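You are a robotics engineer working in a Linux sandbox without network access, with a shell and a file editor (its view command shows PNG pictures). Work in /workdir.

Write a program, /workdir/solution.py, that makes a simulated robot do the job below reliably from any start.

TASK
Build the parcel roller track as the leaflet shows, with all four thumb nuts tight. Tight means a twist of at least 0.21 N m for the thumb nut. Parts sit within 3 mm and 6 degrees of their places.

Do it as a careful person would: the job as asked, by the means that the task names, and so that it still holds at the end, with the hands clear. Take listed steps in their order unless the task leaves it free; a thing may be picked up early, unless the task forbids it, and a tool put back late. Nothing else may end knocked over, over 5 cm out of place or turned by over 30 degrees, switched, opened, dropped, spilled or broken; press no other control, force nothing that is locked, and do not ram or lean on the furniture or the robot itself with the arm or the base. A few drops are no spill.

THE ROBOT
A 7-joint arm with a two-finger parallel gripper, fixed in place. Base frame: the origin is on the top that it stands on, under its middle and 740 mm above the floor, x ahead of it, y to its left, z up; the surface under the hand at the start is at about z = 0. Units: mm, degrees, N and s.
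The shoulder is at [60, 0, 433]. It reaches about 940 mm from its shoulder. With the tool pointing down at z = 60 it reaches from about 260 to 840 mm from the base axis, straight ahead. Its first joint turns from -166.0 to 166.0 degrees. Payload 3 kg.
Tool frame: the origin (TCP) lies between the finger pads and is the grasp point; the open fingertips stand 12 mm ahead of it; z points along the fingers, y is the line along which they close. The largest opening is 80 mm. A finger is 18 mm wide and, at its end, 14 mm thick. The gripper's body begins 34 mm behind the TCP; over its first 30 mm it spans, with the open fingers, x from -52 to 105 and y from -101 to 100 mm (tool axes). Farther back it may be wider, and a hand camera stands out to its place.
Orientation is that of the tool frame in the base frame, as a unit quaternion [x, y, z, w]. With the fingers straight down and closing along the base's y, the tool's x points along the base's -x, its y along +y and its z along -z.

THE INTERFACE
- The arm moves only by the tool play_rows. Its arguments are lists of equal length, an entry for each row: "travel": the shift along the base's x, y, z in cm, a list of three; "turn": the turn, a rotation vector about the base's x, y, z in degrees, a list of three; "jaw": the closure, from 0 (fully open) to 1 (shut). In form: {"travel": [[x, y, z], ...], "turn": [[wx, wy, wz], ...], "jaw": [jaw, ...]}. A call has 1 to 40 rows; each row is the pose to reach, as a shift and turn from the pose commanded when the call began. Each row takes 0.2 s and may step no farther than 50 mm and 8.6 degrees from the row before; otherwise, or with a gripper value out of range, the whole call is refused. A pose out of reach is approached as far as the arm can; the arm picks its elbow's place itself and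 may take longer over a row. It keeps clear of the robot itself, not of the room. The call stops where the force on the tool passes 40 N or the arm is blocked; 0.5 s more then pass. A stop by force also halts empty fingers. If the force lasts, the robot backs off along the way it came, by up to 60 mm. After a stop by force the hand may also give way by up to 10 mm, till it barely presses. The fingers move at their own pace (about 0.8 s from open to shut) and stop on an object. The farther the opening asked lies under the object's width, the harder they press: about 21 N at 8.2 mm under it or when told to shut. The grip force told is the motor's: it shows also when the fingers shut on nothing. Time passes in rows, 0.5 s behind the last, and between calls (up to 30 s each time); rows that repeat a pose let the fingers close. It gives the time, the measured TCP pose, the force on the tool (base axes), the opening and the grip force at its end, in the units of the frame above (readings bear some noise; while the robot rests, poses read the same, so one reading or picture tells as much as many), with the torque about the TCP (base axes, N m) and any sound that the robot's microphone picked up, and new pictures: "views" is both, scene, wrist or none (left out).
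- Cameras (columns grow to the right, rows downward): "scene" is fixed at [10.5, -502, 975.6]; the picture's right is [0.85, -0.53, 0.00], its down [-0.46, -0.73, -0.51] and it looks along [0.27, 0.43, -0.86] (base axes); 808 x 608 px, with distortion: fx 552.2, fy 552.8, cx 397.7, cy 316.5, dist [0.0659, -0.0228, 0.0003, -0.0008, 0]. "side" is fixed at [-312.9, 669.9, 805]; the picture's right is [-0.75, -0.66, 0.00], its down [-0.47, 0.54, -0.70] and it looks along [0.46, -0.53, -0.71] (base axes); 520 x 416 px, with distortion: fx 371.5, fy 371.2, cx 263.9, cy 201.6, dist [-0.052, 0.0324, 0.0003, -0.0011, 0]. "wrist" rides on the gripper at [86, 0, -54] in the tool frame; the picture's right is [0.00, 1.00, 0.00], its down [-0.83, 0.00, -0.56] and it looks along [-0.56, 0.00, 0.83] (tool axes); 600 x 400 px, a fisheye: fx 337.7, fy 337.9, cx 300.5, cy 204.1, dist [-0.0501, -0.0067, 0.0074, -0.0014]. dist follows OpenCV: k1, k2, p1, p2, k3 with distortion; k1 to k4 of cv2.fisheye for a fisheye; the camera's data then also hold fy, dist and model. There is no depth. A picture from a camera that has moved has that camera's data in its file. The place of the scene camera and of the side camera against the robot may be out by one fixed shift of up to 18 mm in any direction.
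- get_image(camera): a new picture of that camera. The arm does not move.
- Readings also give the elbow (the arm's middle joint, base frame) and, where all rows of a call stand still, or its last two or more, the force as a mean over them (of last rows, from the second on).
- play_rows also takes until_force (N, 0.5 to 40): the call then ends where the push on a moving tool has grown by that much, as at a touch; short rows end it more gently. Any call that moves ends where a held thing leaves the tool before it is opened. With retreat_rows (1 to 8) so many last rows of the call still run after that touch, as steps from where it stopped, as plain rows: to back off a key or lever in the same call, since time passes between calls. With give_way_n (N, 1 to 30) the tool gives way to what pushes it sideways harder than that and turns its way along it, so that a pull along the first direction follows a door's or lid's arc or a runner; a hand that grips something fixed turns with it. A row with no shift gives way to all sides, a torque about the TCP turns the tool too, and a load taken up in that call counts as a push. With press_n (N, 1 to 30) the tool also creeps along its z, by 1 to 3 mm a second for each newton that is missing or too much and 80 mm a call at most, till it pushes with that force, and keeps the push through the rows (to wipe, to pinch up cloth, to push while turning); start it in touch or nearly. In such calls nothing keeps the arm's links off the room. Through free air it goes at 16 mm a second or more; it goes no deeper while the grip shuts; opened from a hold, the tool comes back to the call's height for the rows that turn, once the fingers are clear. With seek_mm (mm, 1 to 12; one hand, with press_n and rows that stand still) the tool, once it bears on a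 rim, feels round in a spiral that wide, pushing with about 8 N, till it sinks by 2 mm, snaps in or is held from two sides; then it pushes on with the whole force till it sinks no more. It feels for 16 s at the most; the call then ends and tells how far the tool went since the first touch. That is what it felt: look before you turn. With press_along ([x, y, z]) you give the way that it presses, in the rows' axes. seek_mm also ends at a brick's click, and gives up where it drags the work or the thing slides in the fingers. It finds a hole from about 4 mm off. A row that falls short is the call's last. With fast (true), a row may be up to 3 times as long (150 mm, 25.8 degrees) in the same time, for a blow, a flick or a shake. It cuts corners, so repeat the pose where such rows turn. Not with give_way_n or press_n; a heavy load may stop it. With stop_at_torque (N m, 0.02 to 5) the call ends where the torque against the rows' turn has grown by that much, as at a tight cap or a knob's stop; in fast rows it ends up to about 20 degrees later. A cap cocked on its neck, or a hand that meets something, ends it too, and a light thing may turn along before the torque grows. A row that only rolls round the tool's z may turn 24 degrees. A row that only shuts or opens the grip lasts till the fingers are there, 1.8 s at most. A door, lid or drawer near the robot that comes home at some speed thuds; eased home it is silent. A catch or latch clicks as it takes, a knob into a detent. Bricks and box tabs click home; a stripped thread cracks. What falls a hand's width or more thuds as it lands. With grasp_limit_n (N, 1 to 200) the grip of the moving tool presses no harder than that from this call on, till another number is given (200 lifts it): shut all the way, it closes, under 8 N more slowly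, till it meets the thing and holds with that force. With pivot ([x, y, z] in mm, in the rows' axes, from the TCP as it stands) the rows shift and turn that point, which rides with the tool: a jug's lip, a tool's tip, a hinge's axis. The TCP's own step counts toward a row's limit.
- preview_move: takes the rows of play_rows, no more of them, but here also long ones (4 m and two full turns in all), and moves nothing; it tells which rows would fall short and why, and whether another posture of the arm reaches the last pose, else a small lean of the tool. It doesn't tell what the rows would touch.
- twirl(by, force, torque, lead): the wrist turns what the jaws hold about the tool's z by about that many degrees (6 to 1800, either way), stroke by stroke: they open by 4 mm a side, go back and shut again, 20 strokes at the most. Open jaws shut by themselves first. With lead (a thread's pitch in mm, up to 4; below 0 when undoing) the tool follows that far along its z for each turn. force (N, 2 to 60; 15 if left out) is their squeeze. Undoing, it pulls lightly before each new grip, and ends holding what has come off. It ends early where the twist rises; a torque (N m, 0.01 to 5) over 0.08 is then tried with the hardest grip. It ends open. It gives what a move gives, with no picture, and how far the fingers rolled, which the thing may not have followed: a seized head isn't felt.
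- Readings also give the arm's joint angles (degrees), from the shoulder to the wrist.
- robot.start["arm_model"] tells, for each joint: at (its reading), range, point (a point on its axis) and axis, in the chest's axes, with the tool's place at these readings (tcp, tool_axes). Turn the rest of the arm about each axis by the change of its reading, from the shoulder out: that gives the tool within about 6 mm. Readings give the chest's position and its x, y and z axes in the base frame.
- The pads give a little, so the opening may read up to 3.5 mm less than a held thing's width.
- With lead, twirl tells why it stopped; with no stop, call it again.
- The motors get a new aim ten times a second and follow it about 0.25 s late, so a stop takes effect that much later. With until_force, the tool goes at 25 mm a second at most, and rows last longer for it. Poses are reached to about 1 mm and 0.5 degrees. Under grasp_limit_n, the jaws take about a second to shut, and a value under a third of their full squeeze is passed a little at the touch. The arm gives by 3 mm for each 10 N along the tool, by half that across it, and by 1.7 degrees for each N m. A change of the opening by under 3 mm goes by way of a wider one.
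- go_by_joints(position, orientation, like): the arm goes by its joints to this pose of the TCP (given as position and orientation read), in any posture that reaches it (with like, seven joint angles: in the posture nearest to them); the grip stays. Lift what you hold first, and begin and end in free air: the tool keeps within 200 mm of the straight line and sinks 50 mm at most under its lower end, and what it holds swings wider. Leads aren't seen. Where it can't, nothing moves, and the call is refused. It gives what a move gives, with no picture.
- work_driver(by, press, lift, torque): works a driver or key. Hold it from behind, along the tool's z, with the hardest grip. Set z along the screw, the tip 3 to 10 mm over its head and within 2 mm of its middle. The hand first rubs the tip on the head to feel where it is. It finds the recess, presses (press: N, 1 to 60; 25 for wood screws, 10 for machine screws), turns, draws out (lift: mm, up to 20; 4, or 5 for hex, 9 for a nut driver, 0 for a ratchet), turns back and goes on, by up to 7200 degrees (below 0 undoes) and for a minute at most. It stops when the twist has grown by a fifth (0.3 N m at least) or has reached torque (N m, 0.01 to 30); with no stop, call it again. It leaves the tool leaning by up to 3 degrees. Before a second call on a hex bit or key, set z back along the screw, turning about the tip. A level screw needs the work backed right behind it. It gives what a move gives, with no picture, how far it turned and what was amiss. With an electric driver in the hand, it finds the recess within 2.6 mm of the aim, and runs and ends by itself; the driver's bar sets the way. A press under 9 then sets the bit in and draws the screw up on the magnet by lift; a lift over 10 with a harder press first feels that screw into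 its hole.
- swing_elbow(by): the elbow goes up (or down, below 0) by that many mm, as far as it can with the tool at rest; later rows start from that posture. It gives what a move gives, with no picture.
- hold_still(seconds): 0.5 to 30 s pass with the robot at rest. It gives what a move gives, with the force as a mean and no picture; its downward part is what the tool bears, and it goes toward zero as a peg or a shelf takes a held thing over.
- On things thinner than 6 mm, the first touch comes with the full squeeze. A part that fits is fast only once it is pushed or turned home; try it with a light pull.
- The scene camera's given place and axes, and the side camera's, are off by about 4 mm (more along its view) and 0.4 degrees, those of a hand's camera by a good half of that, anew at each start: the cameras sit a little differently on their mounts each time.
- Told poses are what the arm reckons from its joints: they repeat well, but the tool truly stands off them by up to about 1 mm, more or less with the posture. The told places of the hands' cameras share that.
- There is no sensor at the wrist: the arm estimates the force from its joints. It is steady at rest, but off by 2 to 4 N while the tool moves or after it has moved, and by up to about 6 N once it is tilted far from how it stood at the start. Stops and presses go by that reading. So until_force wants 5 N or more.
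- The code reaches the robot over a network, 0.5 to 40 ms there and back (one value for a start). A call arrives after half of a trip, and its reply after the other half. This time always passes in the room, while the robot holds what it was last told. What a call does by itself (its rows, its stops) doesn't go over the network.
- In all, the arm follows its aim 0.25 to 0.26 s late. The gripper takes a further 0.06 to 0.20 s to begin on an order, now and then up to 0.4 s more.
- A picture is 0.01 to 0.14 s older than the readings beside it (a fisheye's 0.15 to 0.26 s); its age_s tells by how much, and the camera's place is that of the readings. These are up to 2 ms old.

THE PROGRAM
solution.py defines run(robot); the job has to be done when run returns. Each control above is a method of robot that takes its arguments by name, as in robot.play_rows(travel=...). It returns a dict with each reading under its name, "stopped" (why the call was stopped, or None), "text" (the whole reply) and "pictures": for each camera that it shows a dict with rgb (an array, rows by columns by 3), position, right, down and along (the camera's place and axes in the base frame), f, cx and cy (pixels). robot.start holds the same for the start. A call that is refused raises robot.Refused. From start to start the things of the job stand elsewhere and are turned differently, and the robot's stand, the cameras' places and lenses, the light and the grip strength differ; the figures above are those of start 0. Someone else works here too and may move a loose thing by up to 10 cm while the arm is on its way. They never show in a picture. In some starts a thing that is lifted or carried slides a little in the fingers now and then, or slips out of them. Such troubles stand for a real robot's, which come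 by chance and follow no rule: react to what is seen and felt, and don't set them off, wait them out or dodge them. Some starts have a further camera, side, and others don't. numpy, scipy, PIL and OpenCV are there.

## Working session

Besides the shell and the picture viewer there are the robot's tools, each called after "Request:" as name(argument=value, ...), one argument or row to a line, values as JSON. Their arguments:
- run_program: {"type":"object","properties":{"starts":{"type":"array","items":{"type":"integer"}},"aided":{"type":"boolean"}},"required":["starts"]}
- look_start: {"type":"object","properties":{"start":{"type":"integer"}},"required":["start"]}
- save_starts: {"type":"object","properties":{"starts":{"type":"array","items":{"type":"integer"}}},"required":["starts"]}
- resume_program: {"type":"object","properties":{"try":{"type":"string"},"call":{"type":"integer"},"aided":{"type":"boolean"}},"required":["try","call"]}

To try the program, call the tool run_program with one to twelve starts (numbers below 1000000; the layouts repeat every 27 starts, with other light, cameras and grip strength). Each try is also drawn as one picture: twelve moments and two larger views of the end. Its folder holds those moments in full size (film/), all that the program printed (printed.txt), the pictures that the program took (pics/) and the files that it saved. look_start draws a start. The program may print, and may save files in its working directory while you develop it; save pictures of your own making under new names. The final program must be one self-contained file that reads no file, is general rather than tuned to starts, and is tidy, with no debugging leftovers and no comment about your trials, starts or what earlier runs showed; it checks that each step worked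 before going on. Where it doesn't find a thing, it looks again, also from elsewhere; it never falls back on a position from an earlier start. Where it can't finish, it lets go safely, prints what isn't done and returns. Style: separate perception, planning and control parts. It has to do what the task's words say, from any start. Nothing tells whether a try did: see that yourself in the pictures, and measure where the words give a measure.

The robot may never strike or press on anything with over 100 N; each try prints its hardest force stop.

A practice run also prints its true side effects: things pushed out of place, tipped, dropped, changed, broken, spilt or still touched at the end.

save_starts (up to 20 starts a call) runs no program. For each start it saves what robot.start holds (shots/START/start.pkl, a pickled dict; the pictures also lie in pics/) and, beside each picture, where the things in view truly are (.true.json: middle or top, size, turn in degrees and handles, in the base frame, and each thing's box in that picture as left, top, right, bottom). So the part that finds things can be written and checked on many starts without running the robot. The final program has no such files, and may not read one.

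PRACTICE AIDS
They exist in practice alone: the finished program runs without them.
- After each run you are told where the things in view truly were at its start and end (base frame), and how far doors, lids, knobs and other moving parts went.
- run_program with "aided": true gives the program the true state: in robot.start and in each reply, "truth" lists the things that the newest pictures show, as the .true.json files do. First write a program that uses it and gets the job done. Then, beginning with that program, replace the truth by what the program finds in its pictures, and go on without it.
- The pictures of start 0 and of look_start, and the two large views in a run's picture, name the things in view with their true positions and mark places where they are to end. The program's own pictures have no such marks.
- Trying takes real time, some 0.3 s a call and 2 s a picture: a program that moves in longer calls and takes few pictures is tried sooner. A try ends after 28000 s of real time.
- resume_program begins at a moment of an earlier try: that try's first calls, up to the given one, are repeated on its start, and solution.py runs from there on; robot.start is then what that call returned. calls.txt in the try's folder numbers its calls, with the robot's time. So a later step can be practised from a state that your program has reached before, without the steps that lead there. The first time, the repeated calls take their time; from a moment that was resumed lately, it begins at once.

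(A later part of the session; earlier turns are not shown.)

```bash
cd /workdir/dev; cat src/30_views.py src/35_charts.py
```

```text
# ======================================================================================
# Perception: pictures, and fitting a model's edges to them
# ======================================================================================

CAMERA_MOUNT = pose((85.7, 0, -55.5), pitch=-34.24) @ pose(yaw=90)
SMALL_STEPS = twist(0.05 * np.eye(6))


def edge_field(colours):
    """Each pixel's edge strength (0 to 1), as a vector at twice the angle of its gradient."""
    levels = cv2.GaussianBlur(np.log(colours + 12), (0, 0), 0.8)
    across, down = (cv2.Sobel(levels, cv2.CV_32F, *order, scale=1 / 8) for order in ((1, 0), (0, 1)))
    vectors = np.stack([(across ** 2 - down ** 2).sum(axis=-1), 2 * (across * down).sum(axis=-1)], -1)
    return vectors / ((across ** 2 + down ** 2).sum(axis=-1, keepdims=True) + 0.003)


class View:
    """One picture of the hand camera, with the pose of the tool that took it."""

    def __init__(self, picture, tool, opening):
        self.tool, self.mount = tool, CAMERA_MOUNT
        self.focal = np.array([picture["f"], picture.get("fy", picture["f"])])
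        self.centre = np.array([picture["cx"], picture["cy"]])
        self.distortion = np.array(picture["dist"][:4])
        self.image = np.asarray(picture["rgb"], np.float32)[..., :3]
        self.size = np.array(self.image.shape[1::-1])
        self.cover = placed(finger_solids(opening), tool)
        self.fields = {}

    @property
    def eye(self):
        return apply(self.tool, self.mount[:3, 3])

    def from_pose(self, tool):
        """The same camera at another pose of the tool, to tell what it would show there."""
        other = copy.copy(self)
        other.tool, other.cover = tool, placed(finger_solids(80), tool)
        return other

    def sharpness(self, points):
        """A measure of how near and how steeply the camera looks down on the points."""
        rays = points - self.eye
        return 100 * np.abs(rays[..., 2]) / length(rays) ** 2

    def project(self, points):
        camera = self.tool @ self.mount
        local = (np.asarray(points) - camera[:3, 3]) @ camera[:3, :3]
        off_axis = np.maximum(length(local[..., :2]), 1e-9)
        angle = np.minimum(np.arctan2(off_axis, local[..., 2]), 1.4)
        bent = angle * np.polyval([*self.distortion[::-1], 1.0], angle ** 2)
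        return local[..., :2] * (bent / off_axis)[..., None] * self.focal + self.centre

    def shows(self, points, cover=(), border=4):
        """Which points are inside the picture and not hidden by the fingers or by cover."""
        pixels = self.project(points)
        inside = ((pixels > border) & (pixels < self.size - 1 - border)).all(axis=-1)
        inside &= (length(pixels - self.centre) < 335) & (pixels[..., 1] < self.size[1] - 25)
        inside[inside] = ~hidden([*self.cover, *cover], self.eye, points[inside])
        return inside

    def colours(self, pixels):
        grid = np.asarray(pixels, np.float32).reshape(len(pixels), -1, 2)
        found = cv2.remap(self.image, grid, None, cv2.INTER_LINEAR,
                          borderMode=cv2.BORDER_REPLICATE)
        return found.reshape(*np.shape(pixels)[:-1], 3)

    def layer(self, measure):
        if measure not in self.fields:
            self.fields[measure] = measure(self.image)
        return self.fields[measure]

    def edges(self, blur, tint=None):
        """The picture's edge field; with a tint, the edges of other colours count for less."""
        near = 1.0 if tint is None else cv2.dilate(self.layer(tint), np.ones((5, 5)))[..., None]
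        return cv2.GaussianBlur(self.layer(edge_field) * (0.15 + 0.85 * near), (0, 0), blur)


class Trace:
    """Sample points on a model's visible edges in one view, and the contrast across them."""

    STEP = 0.5

    def __init__(self, view, model, where, reach, cover=()):
        self.view, self.reach = view, reach
        eye = apply(inverse(where), view.eye)
        points, directions = model.edges(eye)
        seen = view.shows(apply(where, points), cover)
        self.points, self.directions = points[seen], directions[seen]
        self.pixels = view.project(apply(where, self.points))
        ahead = view.project(apply(where, self.points + 0.1 * self.directions))
        self.tangents = unit(ahead - self.pixels)
        self.normals = self.tangents[:, ::-1] * (-1, 1)
        self.offsets = np.arange(-reach, reach + 0.01, self.STEP)
        self.contrast, self.strength = self.measure(model.tint)

    def measure(self, tint):
        if not len(self.points):
            return np.zeros((2, 0, len(self.offsets)))
        across = np.arange(-self.reach - 2, self.reach + 2.01, self.STEP)
        line = self.pixels[:, None] + across[:, None] * self.normals[:, None]
        colours = np.mean([self.view.colours(line + slide * self.tangents[:, None])
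                           for slide in (-1.2, 0, 1.2)], axis=0)
        contrast = length(colours[:, 6:-2] - colours[:, 2:-6])
        relative = contrast / (length(colours[:, 4:-4]) + 40)
        strength = relative / (relative + 0.12)
        if tint is not None:
            share = tint(colours)
            strength *= 0.15 + 0.85 * np.maximum(share[:, 8:], share[:, :-8])
        return contrast, strength

    def slopes(self, where):
        """How far the points move across their edges for each mm and degree of the pose."""
        moved = self.view.project([apply(where @ step, self.points) for step in SMALL_STEPS])
        return ((moved - self.pixels) * self.normals).sum(axis=-1).T / 0.05

    def nearest_edges(self):
        """For each point, the offset of the most likely edge in the picture, and its weight."""
        left, middle, right = self.contrast[:, :-2], self.contrast[:, 1:-1], self.contrast[:, 2:]
        merit = np.where((middle >= left) & (middle > right), self.strength[:, 1:-1], 0)
        nearness = np.exp(-(self.offsets[1:-1] / self.reach) ** 2)
        pick = np.arange(len(merit)), (merit * nearness).argmax(axis=1)
        curve = np.minimum(left[pick] - 2 * middle[pick] + right[pick], -1e-6)
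        fine = np.clip(0.5 * (left[pick] - right[pick]) / curve, -0.5, 0.5)
        return self.offsets[1:-1][pick[1]] + fine * self.STEP, merit[pick]


@dataclass
class Fit:
    where: np.ndarray
    support: float
    spread: np.ndarray


def robust_step(rows, offsets, weights, prior, drift, scale):
    """A least-squares step that discounts stray edges and is held back by a prior."""
    stiffness = np.diag(1 / np.maximum(prior, 1e-4) ** 2)
    step = np.zeros(len(prior))
    for width in np.array([3, 2, 1.4, 1, 1]) * scale:
        trust = weights / (1 + ((offsets - rows @ step) / width) ** 2) ** 2
        normal = rows.T @ (rows * trust[:, None]) + stiffness
        step = np.linalg.solve(normal, rows.T @ (trust * offsets) - stiffness @ drift)
    return step, np.sqrt(np.diag(np.linalg.inv(normal)))


def visible_traces(model, where, views, reach, cover):
    traces = [Trace(view, model, where, reach, cover) for view in views]
    return [trace for trace in traces if len(trace.points)]


def edge_support(model, where, views, cover=()):
    """The mean strength of the edges that lie where the model has them."""
    found = [trace.nearest_edges() for trace in visible_traces(model, where, views, 2, cover)]
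    if not found:
        return 0.0
    offsets, weights = (np.concatenate(column) for column in zip(*found))
    return float(np.mean(weights * np.exp(-(offsets / 1.3) ** 2)))


def alignment(view, points, directions, poses, blur, tint=None):
    """For each of many poses, how well some points on a model's edges lie on the picture's."""
    def pixels_of(spots, frames):
        return view.project(spots @ frames[..., :3, :3].swapaxes(-1, -2) + frames[..., None, :3, 3])

    pixels = pixels_of(points, poses)
    tangents = unit(pixels_of(points + directions, poses) - pixels)
    found = cv2.remap(view.edges(blur, tint), np.float32(pixels), None, cv2.INTER_LINEAR)
    return (found[..., 0] * (tangents[..., 1] ** 2 - tangents[..., 0] ** 2)
            - found[..., 1] * 2 * tangents[..., 0] * tangents[..., 1]).sum(axis=1)


def scan(model, where, views, extent, cover=()):
    """The best pose on a grid of shifts and turns; extent gives the range of each of the six."""
    traces = visible_traces(model, where, views, 1, cover)
    if not traces:
        return where
    rows = np.vstack([trace.slopes(where) for trace in traces])
    pixel_range = np.percentile(np.abs(rows), 97, axis=0) * extent
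    for stride in (2, 3, 4, 6, 9, 14, 20):
        counts = np.ceil(pixel_range / stride).astype(int)
        if np.prod(2 * counts + 1) < 1500:
            break
    poses = where @ twist(np.array(list(itertools.product(
        *[np.linspace(-size, size, 2 * count + 1) for size, count in zip(extent, counts)]))))
    merit = 0.0
    for trace in traces:
        some = slice(None, None, 1 + len(rows) // 300)
        merit += alignment(trace.view, trace.points[some], trace.directions[some], poses,
                           stride / 2, model.tint)
    return poses[merit.argmax()]


def fit(model, where, views, prior, cover=(), reaches=(6, 4, 3, 2, 2)):
    """Moves the model onto the pictures' edges; prior tells how unsure each of the six is."""
    prior, drift = np.array(prior, float), np.zeros(6)
    spread = prior
    for reach in reaches:
        traces = visible_traces(model, where, views, reach, cover)
        if not traces:
            return Fit(where, 0.0, prior)
        rows = np.vstack([trace.slopes(where) for trace in traces])
        offsets, weights = (np.concatenate(column)
                            for column in zip(*[trace.nearest_edges() for trace in traces]))
        step, spread = robust_step(rows, offsets, weights, prior, drift, reach / 2.5)
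        where, drift = where @ twist(step), drift + step
    return Fit(where, edge_support(model, where, views, cover), spread)


class Calibration:
    """The camera's true mount and its white balance, from the open fingers in its pictures."""

    def __init__(self, views):
        own = [view.from_pose(np.eye(4)) for view in views]
        for view in own:
            view.cover = []
        starts = [pose(CAMERA_MOUNT[:3, 2] * depth) for depth in range(-18, 19, 6)]
        rough = [scan(OPEN_FINGERS, start, own, (7, 8, 6, 0, 0, 0)) for start in starts]
        found = max((fit(OPEN_FINGERS, where, own, (3, 3, 3, 0.25, 0.25, 0.25)) for where in rough),
                    key=lambda found: found.support)
        if found.support < 0.5:
            raise Trouble("the hand camera does not show the fingers")
        self.mount = inverse(found.where) @ CAMERA_MOUNT
        whites = np.vstack([view.colours(view.project(apply(found.where, FINGER_WHITE)))[:, None]
                            for view in own])[:, 0]
        whites = whites[whites.max(axis=1) <= np.median(whites.max(axis=1))]
        self.gain = np.float32(np.median(whites.mean(axis=1, keepdims=True) / whites, axis=0))

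    def correct(self, view):
        view.mount, view.image, view.fields = self.mount, view.image * self.gain, {}
        return view


# ======================================================================================
# Perception: charts of the table, and matching outlines on them
# ======================================================================================

class Chart:
    """A grid of cells on a level plane; its columns run along the origin's x, its rows along y."""

    def __init__(self, origin, half, cell):
        self.origin, self.cell = origin, cell
        x, y = np.meshgrid(*[np.arange(-size, size + 0.01, cell) for size in half])
        self.points = apply(origin, np.stack([x, y, np.zeros_like(x)], axis=-1))

    def mosaic(self, views, measure, cover=()):
        """The mean of measure(colours) over the views, the near and steep ones counting most.

        It also tells which cells any view shows.
        """
        size = self.points.shape[1::-1]
        total, weights = 0.0, np.zeros(size[::-1], np.float32)
        for view in views:
            coarse = self.points[1::3, 1::3]
            weight = view.shows(coarse, cover) * view.sharpness(coarse) ** 8
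            weight = cv2.resize(weight.astype(np.float32), size, interpolation=cv2.INTER_NEAREST)
            weight = cv2.erode(weight, np.ones((3, 3), np.uint8))
            if weight.any():
                values = measure(view.colours(view.project(self.points)))
                total = total + np.atleast_3d(values) * weight[..., None]
                weights += weight
        return total / np.maximum(weights, 1e-20)[..., None], weights > 0

    def matches(self, layers, template, reach, yaws, count=1, spacing=0.0, combine=sum):
        """The best (score, pose) pairs of a template(x, y, yaw), whose kernels take the layers in turn."""
        cells = int(reach / self.cell) + 1
        x, y = np.meshgrid(*[np.arange(-cells, cells + 1) * self.cell] * 2)
        best, best_yaw = np.full(layers.shape[:2], -np.inf), np.zeros(layers.shape[:2])
        planes = cv2.split(np.float32(layers))
        for yaw in yaws:
            cos, sin = np.cos(np.radians(yaw)), np.sin(np.radians(yaw))
            kernels = template(cos * x + sin * y, cos * y - sin * x, yaw)
            score = combine([cv2.filter2D(plane, -1, np.float32(kernel), borderType=cv2.BORDER_REPLICATE)
                             for plane, kernel in zip(itertools.cycle(planes), kernels)])
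            best_yaw[score > best] = yaw
            best = np.maximum(best, score)
        peaks = np.argwhere(best == ndimage.maximum_filter(best, 1 + 2 * int(1 + spacing / self.cell)))
        peaks = sorted(map(tuple, peaks), key=lambda peak: -best[peak])[:count]
        return [(float(best[peak]), pose(self.points[peak], heading(self.origin[:3, 0]) + best_yaw[peak]))
                for peak in peaks]


def mean_over(region):
    return region / max(region.sum(), 1e-9)


def oblong(x, y, half_length, half_width):
    return (np.abs(x) <= half_length) & (np.abs(y) <= half_width)


def outline_template(half_length, half_width, blur):
    """A rectangle's four sides, to be matched on an edge field."""
    def template(x, y, yaw):
        ends = np.exp(-((np.abs(x) - half_length) / blur) ** 2) * (np.abs(y) < half_width)
        sides = np.exp(-((np.abs(y) - half_width) / blur) ** 2) * (np.abs(x) < half_length)
        kernel = (ends - sides) / (ends + sides).sum()
        return kernel * np.cos(np.radians(2 * yaw)), kernel * np.sin(np.radians(2 * yaw))
    return template
```

```bash
cd /workdir/dev; cat src/40_room.py src/45_parts.py src/50_kinematics.py
```

```text
# ======================================================================================
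# Perception: the room and the frame
# ======================================================================================

FRAME_SUPPORT = 0.2


def find_room(views):
    """The table by its outline, and the leaflet that stands at its far side."""
    chart = Chart(pose((300, 0, 0)), (760, 1000), 8)
    edges, _ = chart.mosaic(views, edge_field, OWN_BASE)
    (_, table), = chart.matches(edges, outline_template(*TABLE_HALF, 7), 730, np.arange(-90, 90, 1.5))
    if (table[:3, 3] - SHOULDER) @ table[:3, 0] < 0:
        table = table @ pose(yaw=180)
    table = scan(TABLE, table, views, (12, 12, 0, 0, 0, 1.2), OWN_BASE)
    table = fit(TABLE, table, views, (8, 8, 0, 0, 0, 1), OWN_BASE)
    stands = table.where @ twist([(x, y, 3, 0, 0, yaw) for x, y, yaw in itertools.product(
        range(110, 270, 7), range(-300, 300, 9), range(-8, 9, 2))])
    points, directions = (column[::5] for column in LEAFLET.edges(SHOULDER))
    merit = sum(alignment(view, points, directions, stands, 2.5) for view in views)
    leaflet = scan(LEAFLET, stands[merit.argmax()], views, (6, 6, 0, 0, 2, 1.5))
    leaflet = fit(LEAFLET, leaflet, views, (5, 5, 2, 0, 2, 1))
    if min(table.support, leaflet.support) < 0.15:
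        raise Trouble("the table and the leaflet were not made out")
    return Room(table.where, leaflet.where)


def frame_template(x, y, yaw):
    """The frame from above, to be matched on a blue and a red layer."""
    rails = oblong(x, np.abs(y) - 78, 185, 11)
    blue_bars, red_bar = oblong(np.abs(x + 82.5) - 82.5, y, 13, 62), oblong(x - 165, y, 13, 62)
    around = oblong(x, y, 205, 110) & ~rails & ~blue_bars
    return (mean_over(rails | blue_bars) - mean_over(around), 0.4 * mean_over(red_bar))


def find_frame(room, views, built=()):
    """The frame's pose, anywhere on the table; built are the parts on it, in its axes."""
    chart = Chart(raised(room.table, 22), TABLE_HALF, 5)
    layers, _ = chart.mosaic(views, lambda colours: np.dstack([blue(colours), red(colours)]),
                             room.cover)
    places = [shifted(where, (0, 0, -where[2, 3])) for _, where in chart.matches(
        layers, frame_template, 235, range(0, 360, 3), 4 if built else 1)]
    found = max((measure_frame(where, best_views(views, where, 4, room.cover), 12 if built else 6,
                               room.cover, built) for where in places), key=lambda found: found.support)
    if found.support < 0.7 * FRAME_SUPPORT:
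        raise Trouble("the frame was not found")
    return found.where


def measure_frame(where, views, doubt, cover, built=()):
    """The frame's fit on the table, near a pose that is known to within about doubt."""
    def hiding(frame):
        return cover + placed(solids_of(built), frame)

    where = scan(FRAME, where, views, (doubt, doubt, 0, 0, 0, doubt / 3), hiding(where))
    return fit(FRAME, where, views, (2, 2, 0, 0, 0, 0.7), hiding(where), (4, 3, 2, 2))


def find_bare_table(room, views):
    """Points of the table that are a finger's length away from the wooden racks and from its rim."""
    chart = Chart(raised(room.table, 4), TABLE_HALF, 8)
    warmth, seen = chart.mosaic(views, lambda colours: excess_of(colours, (1, 0, -1)), room.cover)
    plain = seen & (warmth[..., 0] < np.median(warmth[seen]) + 0.17)
    room_around = ndimage.distance_transform_edt(np.pad(plain, 1))[1:-1, 1:-1] * chart.cell
    return chart.points[room_around > 40] * (1, 1, 0)


def best_views(views, where, count, cover=()):
    """The views that show a place best."""
    points = apply(where, [(-8, 0, 0), (8, 0, 0), (0, -8, 0), (0, 8, 0), (0, 0, 8)]) + (0, 0, 3)
    merits = np.array([(view.shows(points, cover) * view.sharpness(points)).mean() for view in views])
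    return [views[index] for index in np.argsort(-merits)[:count] if merits[index] > 0.35 * merits.max()]


# ======================================================================================
# Perception: the loose parts
# ======================================================================================

def part_template(stance):
    """A part from above against each side of its surroundings."""
    def round_template(x, y, yaw):
        radius, sector = np.hypot(x, y), np.round(np.arctan2(y, x) / np.pi * 3) % 6
        body = mean_over((radius > 5) & (radius < stance.outline[0]))
        around = np.abs(radius - stance.outline[0] - 6) < 3.5
        return [1.3 * body - mean_over(around & (sector == index)) - 0.3 * mean_over(radius < 3.5)
                for index in range(6)]

    def oblong_template(x, y, yaw):
        half_length, half_width = stance.outline
        ends = oblong(np.abs(x) - half_length - 7, y, 5, half_width)
        return [mean_over(oblong(x - end * half_length / 2, y, half_length / 2, half_width))
                - 0.85 * mean_over(oblong(x - end * half_length / 2, y - side * (half_width + 6), half_length / 2, 4))
                - 0.15 * mean_over(ends) for end in (-1, 1) for side in (-1, 1)]

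    return round_template if stance.is_round else oblong_template


def weakest(scores):
    return 0.85 * np.min(scores, axis=0) + 0.15 * np.mean(scores, axis=0)


def guesses(kind, stance, area, half, views, cover):
    """The places in an area that look most like a part from above, the likeliest first."""
    reach = np.hypot(*stance.outline) + 14
    chart = Chart(raised(area, np.mean(stance.heights) + kind.half[2] / 2), half, np.clip(reach / 35, 1.5, 3.5))
    layer, seen = chart.mosaic(views, kind.look, cover)
    if not seen.any():
        return []
    layer = layer[tuple(ndimage.distance_transform_edt(~seen, return_distances=False, return_indices=True))]
    yaws = [0] if stance.is_round else np.arange(0, 180, min(400 / reach, 22.5))
    matches = chart.matches(layer, part_template(stance), reach, yaws, 150, 12, weakest)
    turns = (0, 90) if kind.is_ring and not stance.is_round else (0,)
    return [raised(where, -kind.half[2] / 2) @ pose(yaw=turn) @ stance.turn
            for score, where in matches if score > 0.12 for turn in turns]


def overlaps(part, solids):
    """Whether much of a part lies in the solids or right under them."""
    points = apply(part.where, part.model.skin) + np.outer((0, 7, 14), (0, 0, 1))[:, None]
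    return np.mean(np.min([solid.distance(points) for solid in solids], axis=(0, 1)) < 3) > 0.3


def leeway(stance, shift, rise, sway):
    """The range of a part's six shifts and turns, if its outline is known to within shift."""
    turn = 0 if stance.is_round else np.degrees(shift / max(stance.outline[0] - 12, 18))
    to_part = np.abs(stance.turn[:3, :3].T)
    return np.r_[to_part @ (shift, shift, rise), to_part @ (*np.multiply(stance.sway, sway), turn)]


def likeness(part, views, cover):
    """How much a part's skin has the look of its kind."""
    points, shares = apply(part.where, part.model.skin), [0.0]
    for view in views:
        columns, rows = np.int32(view.project(points[view.shows(points, cover)]) + 0.5).T
        shares.extend(view.layer(part.model.look)[rows, columns])
    return float(np.mean(shares))


def examine(part, views, cover, rise):
    """The part as the views show it, near a rough pose whose height may be off by rise."""
    kind, stance = part.model, part.stance

    def improved(best, start, extent):
        found = fit(kind, scan(kind, start, views, extent, cover), views,
                    np.minimum(leeway(stance, 5, rise / 2, 1), 5), cover)
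        is_better = found.support > best.support and found.where[2, 3] > stance.heights[0] - 4
        return found if is_better else best

    best = improved(Fit(part.where, 0.0, None), part.where, leeway(stance, 7, rise, max(stance.sway) > 8))
    if kind.is_bar:
        best = improved(best, best.where, (45, 0, 0, 0, 0, 0))
    else:
        best = improved(best, part.where, leeway(stance, 12, 0, 0) * (1 if kind.is_ring else (2, 0.7, 1, 1, 1, 0.6)))
    best = improved(best, best.where, leeway(stance, 2.5, rise / 2, 0.7))
    part = Part(kind, best.where, stance)
    part.support = best.support * (likeness(part, views, cover) > 0.3)
    return part


def views_of(part, views, cover):
    """The views that show a part's ends best."""
    chosen = [view for end in part.model.ends for view in best_views(
        views, part.where @ pose(end), 3 if part.model.is_ring else 2, cover)]
    return [view for view in views if view in chosen]


def distinct(parts):
    """The parts, best first, without those that lie where a better one does."""
    kept = []
    for part in sorted(parts, key=lambda part: -part.support):
        if not any(overlaps(part, other.solids) for other in kept):
            kept.append(part)
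    return kept


def find_parts(kind, count, area, half, views, cover, known):
    """Up to count parts of a kind in an area of the table, other than the known solids."""
    found, sure = [], []
    for stance in kind.stances:
        tries = count - len(sure) + 5
        for where in guesses(kind, stance, area, half, views, cover):
            part = Part(kind, where, stance)
            if overlaps(part, known + solids_of(sure)):
                continue
            part = examine(part, views_of(part, views, cover), cover, np.ptp(stance.heights) / 2)
            if part.support > 0.8 * kind.sure and not overlaps(part, known):
                found = distinct(found + [part])
            sure, tries = [part for part in found if part.support > kind.sure], tries - 1
            if len(sure) == count:
                return sure
            if tries == 0:
                break
    return found[:count]


def fit_held(load, view):
    """The pose in the tool's axes of a part that may have shifted or swung between the fingers."""
    kind, expected = load.model, view.tool @ load.where
    lengthwise, roll = (0 if kind.is_bar else 1), (0 if kind.is_roller else 0.3)
    prior = (lengthwise, 0.3, 1, roll, 1, 0 if kind.is_ring else 0.3)
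    near = fit(kind, expected, [view], prior)
    far = fit(kind, scan(kind, expected, [view], (7 * lengthwise, 0, 7, 0, 14, 0)), [view], prior)
    found = far if far.support > near.support + 0.04 else near
    return Part(kind, inverse(view.tool) @ found.where, support=found.support)


def fit_seated(kind, seat, views, cover):
    """A part that should be at its seat, but may have stuck above it."""
    height = 14 if kind.is_ring else 5
    prior = (1, 1, 2, 0, 0, 0) if kind.is_ring else (1, 1, 2, 0 if kind.is_roller else 2, 1.5, 0.5)
    near = fit(kind, seat, views, prior, cover)
    extent = (0, 0, height, 0, 0 if kind.is_ring else np.degrees(height / kind.half[0]), 0)
    far = fit(kind, scan(kind, raised(seat, height), views, extent, cover), views, prior, cover)
    found = far if far.support > near.support + 0.02 else near
    part = Part(kind, found.where, kind.stances[0])
    part.support = found.support * (likeness(part, views, cover) > (0.3 if kind.tint else -np.inf))
    return part


# ======================================================================================
# Planning: the arm's postures and paths
# ======================================================================================

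SHOULDER = np.array([60.0, 0.0, 433.0])
LINKS = ((0, 0, 0), (0, 0, -90), (0, 316, 90), (82.5, 0, 90), (-82.5, 384, -90), (0, 0, 90),
         (88, 0, 90))
JOINT_SIGN = np.array([1, 1, 1, -1, 1, -1, 1])
JOINT_ZERO = np.array([0, 0, 0, 0, 0, 180, 0])
JOINT_RANGE = np.array([[-164, 164], [-99, 99], [-164, 164], [6, 174], [-164, 164], [-33, 179],
                        [-209, 119]])
WRIST_TO_TOOL = pose((0, 0, 207), yaw=180)


def sphere_row(start, end, radius, count):
    return np.c_[np.linspace(start, end, count), np.full(count, radius)]


LINK_SPHERES = (
    (2, sphere_row((0, 0, -200), (0, 0, -70), 64, 3)),
    (3, sphere_row((0, 0, -55), (0, 0, 55), 64, 3)),
    (4, sphere_row((0, 0, -300), (0, 0, -220), 62, 2)),
    (4, sphere_row((0, 65, -170), (0, 85, -60), 38, 3)),
    (4, sphere_row((0, 75, 0), (0, 0, 0), 55, 2)),
    (6, sphere_row((0, 0, -35), (0, 0, 70), 50, 4)),
    (6, sphere_row((20, 35, 84), (45, 45, 84), 28, 2)),
)
HAND_SPHERES = np.vstack([
    sphere_row((0, -82, -53), (0, 82, -53), 22, 9),
    sphere_row((0, -76, -78), (0, 76, -78), 30, 5),
    [(90, 0, -60, 22), (60, 0, -80, 14), (-40, 0, -56, 18), (-40, 0, -76, 18)],
])
OWN_BASE = [
    Box.spanning((-200, 152), (-130, 178), (66, 102)),
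    Rod.upright(105, (0, 66)),
    Rod.upright(78, (100, 300), SHOULDER[:2]),
    Rod.upright(66, (300, 433), SHOULDER[:2]),
    Box.spanning((-95, 60), (-95, 95), (100, 225)),
    Rod.upright(45, (100, 1500), (-155, 130)),
]


def link_frames(joints):
    """The frames of the seven links and the tool, for postures along the first axis."""
    angles = np.radians(np.atleast_2d(joints) * JOINT_SIGN + JOINT_ZERO)
    frame, frames = pose(SHOULDER), []
    for (offset, rise, tilt), angle in zip(LINKS, angles.T):
        turn = np.tile(pose((0, 0, rise)), (len(angle), 1, 1))
        turn[:, 0, 0] = turn[:, 1, 1] = np.cos(angle)
        turn[:, 1, 0], turn[:, 0, 1] = np.sin(angle), -np.sin(angle)
        frame = frame @ pose((offset, 0, 0), roll=tilt) @ turn
        frames.append(frame)
    return frames + [frame @ WRIST_TO_TOOL]


def postures(tool, margin=3.0):
    """The joint angles that reach a tool pose, sampled along the arm's free self-motion."""
    def dot(first, second):
        return (first * second).sum(axis=-1)

    last = tool @ inverse(WRIST_TO_TOOL)
    q7 = np.radians(np.arange(JOINT_RANGE[6, 0], JOINT_RANGE[6, 1], 1.5))
    q7, branch = np.tile(q7, 2), np.repeat([-1, 1], len(q7))
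    x6 = np.outer(np.cos(q7), last[:3, 0]) - np.outer(np.sin(q7), last[:3, 1])
    y6 = np.tile(-last[:3, 2], (len(q7), 1))
    z6 = np.cross(x6, y6)
    reach = last[:3, 3] - LINKS[6][0] * x6 - SHOULDER
    upper, fore, offset = LINKS[2][1], LINKS[4][1], LINKS[3][0]
    bones = np.hypot([upper, fore], offset)
    with np.errstate(invalid="ignore"):
        bend = np.arccos((dot(reach, reach) - bones @ bones) / (2 * bones.prod()))
        q4 = -bend - np.arctan2(offset, [upper, fore]).sum()
        along = fore - offset * np.sin(q4) + upper * np.cos(q4)
        q6 = (np.arctan2(dot(reach, x6), dot(reach, y6))
              + branch * np.arccos(along / np.hypot(dot(reach, x6), dot(reach, y6))))
        z5 = np.sin(q6)[:, None] * x6 + np.cos(q6)[:, None] * y6
        x5 = np.cos(q6)[:, None] * x6 - np.sin(q6)[:, None] * y6
        x4 = -unit(reach - along[:, None] * z5)
        z4 = np.cross(x4, z5)
        q5 = np.arctan2(-dot(x5, z4), dot(x5, x4))
        z3 = np.sin(q4)[:, None] * x4 + np.cos(q4)[:, None] * z5
        x3 = np.cos(q4)[:, None] * x4 - np.sin(q4)[:, None] * z5
        found = []
        for side in (1, -1):
            q1 = np.arctan2(side * z3[:, 1], side * z3[:, 0])
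            z2 = np.c_[-np.sin(q1), np.cos(q1), np.zeros(len(q1))]
            q3 = np.arctan2(dot(x3, z2), dot(x3, np.cross(z2, z3)))
            found.append(np.c_[q1, side * np.arccos(z3[:, 2]), q3, q4, q5, q6, q7])
        joints = (np.degrees(np.vstack(found)) - JOINT_ZERO) * JOINT_SIGN
        middle = JOINT_RANGE.mean(axis=1)
        joints = middle + wrapped(joints - middle)
        return joints[limit_room(joints) >= margin]


def within_reach(tool):
    """A quick test that rules out most of the poses that are too far away."""
    flange = inverse(tool @ inverse(WRIST_TO_TOOL))
    x, y, z = apply(flange, SHOULDER)
    return np.hypot(np.hypot(x, y) - LINKS[6][0], z) < 719


def limit_room(joints):
    """How far the postures are from their nearest joint limit."""
    return np.minimum(joints - JOINT_RANGE[:, 0], JOINT_RANGE[:, 1] - joints).min(axis=-1)


def carried(frames, spheres):
    return np.einsum("nij,sj->nsi", frames[:, :3, :3], spheres[:, :3]) + frames[:, None, :3, 3]


def arm_spheres(frames, hand=HAND_SPHERES):
    """Centres and radii of spheres that cover the arm from the upper arm to the hand."""
    groups = LINK_SPHERES + ((7, hand),)
    return (np.concatenate([carried(frames[link], spheres) for link, spheres in groups], axis=1),
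            np.concatenate([spheres[:, 3] for _, spheres in groups]))


def own_gap(frames, hand=HAND_SPHERES):
    """How far the wrist and the hand stay from the robot's base, shoulder and upper arm."""
    centres, radii = arm_spheres(frames, hand)
    trunk = np.vstack([sphere_row((0, 0, -60), (0, 0, 60), 64, 3), [(0, -110, 0, 62)]])
    outer, outer_radii = centres[:, 11:], radii[11:]
    between = length(outer[:, :, None] - carried(frames[1], trunk)[:, None])
    return np.minimum((between - outer_radii[:, None] - trunk[:, 3]).min(axis=(1, 2)),
                      gap(OWN_BASE, outer, outer_radii))
```

```bash
cd /workdir/dev; cat src/55_paths.py src/58_lookouts.py src/60_plans.py
```

```text
OWN_BERTH = 28.0  # go_by_joints wants about this much room between the hand and the robot
FINGER_SPHERES = np.array([(x, y, z, 3.0) for x in (-6, 0, 6) for y, z in (
    (3, 9), (11, 6), (11.3, 0), (12, -6), (17.5, -12), (23, -19), (25, -27))])


def outline_spheres(kind, where):
    """Centres and radii of a row of spheres that covers a part."""
    girth = max(kind.half[1:])
    reach = max(kind.half[0] - girth, 0)
    row = sphere_row(*apply(where, [(-reach, 0, 0), (reach, 0, 0)]), girth, 1 + int(reach / 12))
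    return row[:, :3], row[:, 3]


def hand_spheres(opening, load=None):
    """Spheres on the hand, its fingers and a load (a part in the tool's axes)."""
    finger = FINGER_SPHERES + (0, opening / 2, 0, 0)
    spheres = [HAND_SPHERES, finger, finger * (1, -1, 1, 1)]
    if load is not None:
        spheres.append(np.column_stack(outline_spheres(load.model, load.where)))
    return np.vstack(spheres)


def arm_gap(frames, solids):
    """How far the links from the upper arm to the wrist stay from the solids."""
    return gap(solids, *arm_spheres(frames, HAND_SPHERES[:0]))


def shortfall(value, wanted):
    return np.maximum(wanted - value, 0)


def strain(joints):
    """A cost for postures near joint limits, stretched out, or with elbow or wrist swung aside."""
    return (np.abs(joints[:, 2]) / 30 + np.abs(joints[:, 4]) / 60 + shortfall(joints[:, 1], -20) / 20
            + shortfall(limit_room(joints), 15) / 3 + shortfall(joints[:, 3], 60) / 10)


def crowding(ways, opening, solids):
    """For each of some series of tool poses, a cost for the hand's nearness to the solids."""
    ways, hand = np.asarray(ways), hand_spheres(opening)
    centres = carried(ways.reshape(-1, 4, 4), hand).reshape(len(ways), -1, 3)
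    radii = np.tile(hand[:, 3], ways.shape[1])
    gaps = np.array([(solid.distance(centres) - radii).min(axis=1) for solid in solids
                     if solid.distance(ways[:, -1, :3, 3]).min() < 190]).T
    return np.where((gaps > -4).all(axis=1),
                    length(shortfall(gaps, 6)) / 2 + 3 * length(shortfall(gaps, 0)), np.inf)


def easy_postures(tool, hand, solids, berth=OWN_BERTH):
    """The postures that reach a tool pose with room to spare, and a cost for each."""
    joints = postures(tool)[::2]
    frames = link_frames(joints)
    own, room = own_gap(frames, hand), arm_gap(frames, solids)
    costs = strain(joints) + shortfall(own, 25) / 5 + shortfall(room, 40) / 8
    usable = (own > berth) & (room > 12)
    return joints[usable], costs[usable]


def best_stance(tool, hand, solids, onward=None):
    """The cost and the posture of the easiest way to a tool pose, and on to some easy postures."""
    joints, costs = easy_postures(tool, hand, solids)
    if len(joints) and onward is not None:
        jumps = np.abs(joints[:, None] - onward[0]).max(axis=-1)
        costs = (costs + onward[1][jumps.argmin(axis=1)]
                 + np.where(jumps.min(axis=1) < 36, jumps.min(axis=1) / 15, np.inf)) / 2
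    return (costs.min(), joints[costs.argmin()]) if np.isfinite(costs).any() else (np.inf, None)


def clearances(joints, hand, solids):
    frames = link_frames(joints)
    return gap(solids, *arm_spheres(frames, hand)), own_gap(frames, hand)


def leg_is_free(start, end, hand, solids):
    """Whether a straight move of the joints keeps clear of the solids and of the robot itself."""
    count = 3 + int(np.abs(end - start)[:4].max() / 2 + np.abs(end - start)[4:].max() / 6)
    return all(gaps.min() > min(OWN_BERTH, gaps[0], gaps[-1]) - 2
               for gaps in clearances(np.linspace(start, end, count), hand, solids))


HIGH_BENDS = ((-20, 0, 157, 0, 44), (-3, 0, 139, 0, 44), (-13, 0, 138, 0, 55))


def detours(start, goal):
    """Postures that may serve as way points: over both ends, and high up between them."""
    found, bearings = [], []
    for joints in (start, goal):
        tool = link_frames(joints)[-1][0]
        outward = (tool[:3, 3] - SHOULDER) * (1, 1, 0)
        bearings.append(heading(outward))
        inward = unit(outward) * np.clip(400 - length(outward), -130, 130)
        for shift in ((0, 0, 90), inward * 0.5 + (0, 0, 30), inward + (0, 0, 110)):
            options = postures(shifted(tool, shift), 8)
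            if len(options):
                found.append(options[length(options - joints).argmin()])
    for bearing, share in itertools.product((*bearings, np.mean(bearings)), (0, 0.5, 1)):
        roll = np.clip(start[6] + share * (goal[6] - start[6]), *(JOINT_RANGE[6] + (10, -10)))
        found += [np.array([bearing, *bends, roll]) for bends in HIGH_BENDS]
    for near, far in ((start, goal), (goal, start)):
        for share in (0.33, 0.66):
            found.append(np.array([near[0], -5, near[2] / 2, 150, near[4] * share, 15,
                                   np.clip(near[6] * share + far[6] * (1 - share), -195, 105)]))
    return found


def plan_route(start, goal, hand, solids, barred=()):
    """The shortest free chain of postures to the goal, as (from, to) legs, none of them barred."""
    nodes = [start, goal] + detours(start, goal)
    room, own = clearances(np.array(nodes), hand, solids)
    usable = [1] + [index for index in range(2, len(nodes)) if min(room[index], own[index]) > OWN_BERTH]
    weights = np.array([1.5, 1.5, 1, 1, 0.5, 0.5, 0.3])
    queue, reached = [(0.0, 0.0, (0,))], set()
    while queue:
        _, spent, chain = heapq.heappop(queue)
        last = chain[-1]
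        if last in reached or (last and (
                any(np.allclose(leg, (nodes[chain[-2]], nodes[last]), atol=8) for leg in barred)
                or not leg_is_free(nodes[chain[-2]], nodes[last], hand, solids))):
            continue
        if last == 1:
            return [(nodes[first], nodes[second]) for first, second in zip(chain, chain[1:])]
        reached.add(last)
        for index in set(usable) - reached:
            cost = spent + 15 + length((nodes[index] - nodes[last]) * weights)
            heapq.heappush(queue, (cost + length((goal - nodes[index]) * weights), cost,
                                   chain + (index,)))
    raise Trouble("there is no free way for the arm")


# ======================================================================================
# Planning: where to look from
# ======================================================================================

def lookout(bearing, radius, height, pitch):
    return pose(SHOULDER * (1, 1, 0), bearing) @ pose((radius, 0, height), pitch=pitch) @ DOWN


def first_lookouts(offset=0.0):
    """High poses near the robot, which are safe before anything is known of the room."""
    return [lookout(bearing + offset, 380, 330, 15) for bearing in (90, 45, 0, -45, -90)]


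def plan_survey(room, camera, views, count):
    """Postures for further pictures, which show best what the views have shown least."""
    cells = Chart(room.table, TABLE_HALF, 40).points.reshape(-1, 3)

    def merit(view):
        return view.shows(cells, room.cover) * (view.sharpness(cells) / 0.27) ** 4

    seen = sum(merit(view) for view in views)
    tools = [lookout(*place) for place in itertools.product(
        range(-120, 121, 15), range(340, 741, 80), (240,), (10, 32))]
    tools = [tool for tool in tools if all(apart(tool, view.tool) > 20 for view in views)]
    merits = np.array([merit(camera.from_pose(tool)) for tool in tools])
    chosen, hand = [], hand_spheres(80)
    while len(chosen) < count and merits.any():
        best = np.log((seen + merits + 0.08) / (seen + 0.08)).sum(axis=1).argmax()
        if gap(room.furniture, carried(tools[best][None], hand), hand[:, 3])[0] > 30:
            effort, joints = best_stance(tools[best], hand, room.furniture)
            if effort < 4:
                chosen.append(joints)
                seen = seen + merits[best]
        merits[best] = 0
    return sorted(chosen, key=lambda joints: joints[0])


def plan_look(scene, target, distance, hand, yaws=range(0, 360, 30), other_eye=None):
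    """An easy posture from which the camera sees a point; it keeps away from another camera place."""
    bearing, airspace, options = heading(target - SHOULDER), scene.airspace(), []
    for lean, yaw, stretch in itertools.product((0, -15, 15, -30, 30, -45), yaws, (1, 1.25, 1.6)):
        aim = apply(CAMERA_MOUNT, np.array([0, -0.2, 0.98]) * distance * stretch)
        tool = pose(target, bearing, lean) @ pose(yaw=yaw - bearing) @ DOWN @ pose(-aim)
        eye = apply(tool, CAMERA_MOUNT[:3, 3])
        sight = unit(eye - target)
        cost = 6 * (stretch - 1) + shortfall(sight[2], 0.92) * 12 + abs(lean) / 30
        if other_eye is not None:
            cost += shortfall(length(sight - unit(other_eye - target)), 0.5) * 8
        options.append((cost, tool, eye))
    best = np.inf, None
    for cost, tool, eye in sorted(options, key=lambda option: option[0]):
        if cost + 0.7 >= best[0]:
            break
        if (gap(airspace, carried(tool[None], hand), hand[:, 3])[0] > 14
                and not hidden(scene.room.cover, eye, target[None])[0]):
            effort, joints = best_stance(tool, hand, airspace)
            best = min(best, (cost + effort, joints), key=lambda option: option[0])
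    return best


def plan_frame_looks(scene, hand):
    """Postures that show the whole frame, if possible from its two long sides."""
    middle, yaw = apply(scene.frame, (0, 0, 30)), heading(scene.frame[:3, 0])
    looks = [plan_look(scene, middle, 235, hand, yaw + side + np.array([0, -20, 20]))
             for side in (90, -90)]
    return [joints for _, joints in looks if joints is not None]


# ======================================================================================
# Planning: the order of the work, and the grips
# ======================================================================================

BACK_OFF, LIFT_OFF = 55.0, 25.0
LEAST_EFFORT, REGRIP_COST = 0.7, 25.0
STUD_SHOULDER, NUT_OPENING = 70.0, 35.0


@dataclass(eq=False)
class Step:
    """A part's place in the frame's axes.

    On its way down the part can catch at the ledges, and it may be let go at any of the drops;
    both are heights above its seat. It then stays within play of the seat.
    """
    kind: Kind
    seat: np.ndarray
    ledges: tuple
    drops: tuple
    play: float = 2.6


def leaflet_steps():
    def on_studs(kind, z, drops, places):
        ledges = [ledge + kind.half[2] - z for ledge in (STUD_TOP, STUD_SHOULDER)]
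        return [Step(kind, pose((*at, z)), ledges, drops) for at in places]

    rollers = [STEEL_ROLLER] * 4 + [BRAKE_ROLLER, STEEL_ROLLER, BRAKE_ROLLER]
    rails = [(0, -78), (0, 78)]
    return ([Step(rollers[slot], pose((NOTCHES[slot], 0, 34), 90), (10,), (4, 13))
             for slot in (0, 2, 4, 6, 1, 3, 5)]
            + [Step(END_STOP, pose((NOTCHES[-1], 0, 55), 90), (10,), (2,))]
            + on_studs(KEEPER_BAR, 42, (14, 22, 27, 36), rails)
            + on_studs(SPACER, 54, (2, 12, 22, 32), STUDS)
            + on_studs(GUIDE_RAIL, 70, (1, 8, 13), rails)
            + [Step(THUMB_NUT, pose((*at, 83.5)), (14,), (8,), 11) for at in STUDS])


@dataclass
class Errand:
    """A short stroke of the tool along a way; the arm begins it at hover, in the posture joints.

    A pick names its part, the part's pose in the closed fingers and its width between them.
    A delivery has the part's seat and the height above it at which it is let go. At a nut, the
    wrist has room to turn to and fro by stroke.
    """
    cost: float = np.inf
    way: list = None
    hover: np.ndarray = None
    joints: np.ndarray = None
    opening: float = 0.0
    part: Part = None
    held: np.ndarray = None
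    width: float = 0.0
    seat: np.ndarray = None
    drop: float = 0.0
    stroke: float = 0.0

    @property
    def tool(self):
        return self.way[-1]


def cheapest(*errands):
    return min(errands, key=lambda errand: errand.cost)


def backed_off(tool, by):
    return shifted(tool, -by * tool[:3, 2])


def tilt(tool):
    return float(np.degrees(np.arccos(np.clip(-tool[2, 2], -1, 1))))


def reaching_way(tool):
    backed = [backed_off(tool, by) for by in (BACK_OFF, 25, 10, 0)]
    return [raised(backed[0], LIFT_OFF)] + backed


def sinking_way(tool, height):
    return [raised(tool, share * height) for share in (1, 0.6, 0.3, 0.12, 0)]


def hovers(tool):
    """Poses from which to reach a pose; those beside it keep more room from the robot's base."""
    outward = unit((tool[:3, 3] - SHOULDER) * (1, 1, 0))
    if apart(tool, pose(SHOULDER)) > 300:
        return [tool]
    return [tool, shifted(tool, 25 * outward + (0, 0, 25)), shifted(tool, 60 * outward + (0, 0, 25))]


def staged(errand, hand, scene):
    """The errand with its first posture filled in, and with what that posture costs."""
    onward = easy_postures(errand.tool, hand, scene.airspace(20), -1)
    best = Errand()
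    for extra, hover in enumerate(hovers(errand.way[0]) if len(onward[0]) else ()):
        effort, joints = best_stance(hover, hand, scene.airspace(), onward)
        best = cheapest(best, replace(errand, cost=errand.cost + extra + effort, hover=hover, joints=joints))
    return best


def easiest(errands, opening, obstacles, scene, load=None, bound=np.inf):
    """The best of some errands, if it costs less than bound."""
    best, hand = Errand(), hand_spheres(opening, load)
    errands = sorted(errands, key=lambda errand: errand.cost)
    while errands and errands[0].cost + LEAST_EFFORT < min(bound, best.cost):
        some, errands = errands[:40], errands[40:]
        for errand, cost in zip(some, crowding([errand.way for errand in some], opening, obstacles)):
            errand.cost, errand.opening = errand.cost + cost, opening
        for errand in sorted(some, key=lambda errand: errand.cost):
            if errand.cost + LEAST_EFFORT < min(bound, best.cost):
                best = cheapest(best, staged(errand, hand, scene))
    return best


def approach_opening(kind, skew=np.eye(4)):
    """How far the fingers open to pass a part, which may lie askew between them."""
    slant = np.arccos(skew[1, 1])
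    return (kind.width + 20 * np.sin(slant)) / np.cos(slant) + (6 if kind.is_roller else 9)


def plan_pick(scene, part, grip, skew, bound):
    """The easiest way to take a part with a grip (the tool's pose in the part's axes)."""
    kind, obstacles, errands = part.model, scene.obstacles(part), []
    for end in (1, -1):
        middle = pose((end * grip[0, 3], 0, 0))
        turned = part.where @ middle @ skew @ inverse(middle)
        if skew[0, 0] == 1 or gap(obstacles[1:], *outline_spheres(kind, turned)) > 0:
            tools = [turned @ twin @ grip for twin in kind.twins if twin[0, 0] * end > 0]
            errands += [Errand(tilt(tool) / 12, reaching_way(tool)) for tool in tools
                        if tilt(tool) < 57 and within_reach(tool)]
    pick = easiest(errands, approach_opening(kind, skew), obstacles, scene, bound=bound)
    return replace(pick, part=part, held=inverse(grip), width=kind.width)


def plan_place(scene, step, held):
    """The stroke that brings a held part (its pose in the tool's axes) down to its seat."""
    errands = []
    height = STUD_TOP + 22 + step.kind.half[2] - step.seat[2, 3]
    for twin, drop in itertools.product(step.kind.twins, step.drops):
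        seated = scene.frame @ step.seat @ twin @ inverse(held)
        if twin[2, 2] > 0.999 and tilt(seated) < 50:
            way = sinking_way(raised(seated, drop), height - drop)
            errands.append(Errand((drop - step.drops[0]) / 10, way, seat=step.seat @ twin, drop=drop))
    return easiest(errands, step.kind.width + 4, scene.obstacles(), scene, Part(step.kind, held))


def grips(kind):
    """The (cost, grip, skew) of each way to hold a part, the plainest first."""
    skews = [(0, np.eye(4))] + [(4 + 3 * (index // 2), skew) for index, skew in enumerate(kind.skews)]
    found = [(abs(slide) / 8 + abs(pitch) / 15 + (rise - kind.rises[0]) + extra,
              pose((slide, 0, rise), pitch=pitch) @ DOWN, skew) for slide, pitch, rise, (extra, skew)
             in itertools.product(kind.slides, kind.pitches, kind.rises, skews)]
    return sorted(found, key=lambda option: option[0])


def plan_transfer(scene, parts, step):
    """The easiest pick of one of the parts, if possible with a grip that suits the seat too."""
    best, placing = Errand(), {}
    for cost, grip, skew in grips(step.kind) if parts else ():
        least = cost + min(placing.values(), default=0) % REGRIP_COST
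        if least + 1.5 >= best.cost:
            break
        pick = Errand()
        for part in parts:
            pick = cheapest(pick, plan_pick(scene, part, grip, skew, min(pick.cost, best.cost - least)))
        if pick.part:
            if grip.tobytes() not in placing:
                placing[grip.tobytes()] = min(plan_place(scene, step, pick.held).cost, REGRIP_COST)
            best = cheapest(best, replace(pick, cost=pick.cost + cost + placing[grip.tobytes()]))
    return best


def turn_between(first, second, share=1.0):
    """The least turn, or a share of it, that takes one direction to another."""
    axis = np.cross(first, second)
    return twist(np.r_[0, 0, 0, unit(axis) * share * np.degrees(np.arctan2(length(axis), first @ second))])


def rest_height(kind, turned):
    """How high a part's middle is when it touches the table in some orientation."""
    points = np.vstack([solid.edges(inverse(turned)[:3, 2] * -1000, 3)[0] for solid in kind.solids])
    return -(points @ turned[2, :3]).min()


def plan_set_down(scene, load, opening):
    """The stroke that leaves a held part on the bare table, as nearly upright as the hand allows."""
    kind, errands, things = load.model, [], scene.things() + OWN_BASE + scene.room.furniture
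    bare = spatial.cKDTree(scene.bare)
    free = scene.bare[::7][gap(things, scene.bare[::7, None] + (0, 0, 40), 0) > 60]
    spots = sorted(free, key=lambda spot: abs(length(spot - SHOULDER * (1, 1, 0)) - 470))[:120:6]
    upright = inverse(load.where)
    for slant in np.arange(0, min(kind.righting, tilt(upright)) + 1, 9):
        lean = turn_between(upright[:3, 2], DOWN[:3, 2], slant / max(tilt(upright), 1))
        height = rest_height(kind, lean)
        for spot, yaw in itertools.product(spots, range(0, 360, 30)):
            body = apply(pose(spot, yaw), np.vstack([kind.skin, kind.ends]) * (1, 1, 0))
            if bare.query(body)[0].max() < 8 and gap(things, body + (0, 0, 30), 0) > 35:
                for drop in (0, 10, 20, 32) if slant else (0, 6):
                    tool = pose(spot + (0, 0, height + drop), yaw) @ lean @ upright
                    errands.append(Errand(slant / 8 + drop / 4, sinking_way(tool, 85)))
    return easiest(errands, opening, scene.obstacles(), scene, load)


def plan_rescue(scene, part):
    """The pick for a part that has to be laid down elsewhere before it can go to its seat."""
    kind, options = part.model, []
    edgewise = [twin @ pose(roll=roll) for twin in kind.twins for roll in (90, -90) if kind.is_bar]
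    for twin in [*kind.twins, *edgewise]:
        where = part.where @ twin
        if abs(where[2, 1]) > (0.7 if kind.is_bar else 0.1) or (kind.is_roller and where[2, 2] < 0):
            continue
        level = pose(where[:3, 3], heading(where[:3, 1]) - 90)
        squared = pose(where[:3, 3]) @ turn_between(where[:3, 1], level[:3, 1]) @ pose(-where[:3, 3]) @ part.where
        width = 2 * np.abs(twin[:3, 1]) @ kind.half if kind.is_bar else kind.width
        for slide, lean, rise in itertools.product(kind.slides, (0, 15, -15, 28, -28, 38, 47, 55), (4, kind.rises[0])):
            tool = level @ pose((slide, 0, max(rise, 14.5 - where[2, 3])), pitch=lean) @ DOWN
            held = inverse(tool) @ squared
            if kind is not THUMB_NUT and held[2, 2] > 0:
                held = held @ pose(roll=180)
            options.append(Errand(abs(slide) / 8 + abs(lean) / 12 + tilt(inverse(held)) / 6 + (rise < kind.rises[0]),
                                  reaching_way(tool), part=part, held=held, width=width))
    return easiest(options, approach_opening(kind), scene.obstacles(part), scene)


def plan_fetch(scene, parts, step):
    pick = plan_transfer(scene, parts, step)
    return pick if pick.part else cheapest(pick, *[plan_rescue(scene, part) for part in parts])


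def plan_next(scene, todo):
    """The next step and the loose part for it.

    The rollers may go in in any order. A part that lies on the frame or against it goes first,
    before the work hems it in.
    """
    block, choices = FRAME_BLOCK.moved(scene.frame), {}
    for step in todo:
        if step.kind is todo[0].kind or step.kind.is_roller:
            choices.setdefault(step.kind, (step, [part for part in scene.loose if part.model is step.kind]))
    for limit in (65, np.inf):
        for step, parts in choices.values():
            pick = plan_fetch(scene, [part for part in parts if block.distance(part.where[:3, 3]) < limit], step)
            if pick.part:
                return step, pick.part
    return todo[0], next(iter(choices[todo[0].kind][1]), None)


def plan_exit(scene, pick, load):
    """The poses by which a gripped part leaves its place without meeting the robot or the room."""
    on_studs = FRAME_BLOCK.moved(scene.frame).distance(pick.tool[:3, 3]) < 10
    lifted = raised(pick.tool, STUD_TOP + 30 - pick.tool[2, 3] if on_studs else LIFT_OFF)
    spheres = hand_spheres(pick.width, load)[len(hand_spheres(0)):]
    ways = []
    for slide in (0, 30, -30, 60, -60, 90, -90) if load.model.is_bar else (0,):
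        shift = unit((pick.tool @ load.where)[:3, 0] * (1, 1, 0)) * slide
        way = [lifted, shifted(lifted, shift), shifted(pick.hover, shift)]
        between = np.linspace(way[1], way[2], 6)[3:]
        room = gap(OWN_BASE + scene.room.furniture, carried(between, spheres), spheres[:, 3]).min()
        ways.append((abs(slide) / 30 + shortfall(room, 25) / 4, way if slide else way[::2]))
    return min(ways, key=lambda way: way[0])[1]


def plan_spin(scene, nut):
    """The errand that sets the fingers round a nut, and a stroke that the wrist has room for."""
    hand, best, errands = hand_spheres(NUT_OPENING), Errand(), []
    tools = np.array([pose(nut[:3, 3] + (0, 0, THUMB_NUT.rises[0]), yaw) @ DOWN for yaw in range(0, 360, 5)])
    centres = carried(tools, hand)
    room = np.minimum(gap(OWN_BASE, centres, hand[:, 3]), gap(scene.room.furniture, centres, hand[:, 3]) - 6)
    for index, stroke in itertools.product(range(len(tools)), (120, 90, 60, 30)):
        least = room.take(index + np.arange(-stroke // 10, stroke // 10 + 1), mode="wrap").min()
        if least > 0 and (stroke == 30 or index % 3 == 0):
            errands.append(Errand(240 / stroke + shortfall(least, 14) / 2, sinking_way(tools[index], 40),
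                                  opening=NUT_OPENING, stroke=stroke))
    for errand in sorted(errands, key=lambda errand: errand.cost):
        if errand.cost + LEAST_EFFORT < best.cost:
            errand = staged(errand, hand, scene)
            if errand.hover is not None and np.abs(errand.joints[6] - JOINT_RANGE[6]).min() > errand.stroke / 2 + 15:
                best = cheapest(best, errand)
    return best
```

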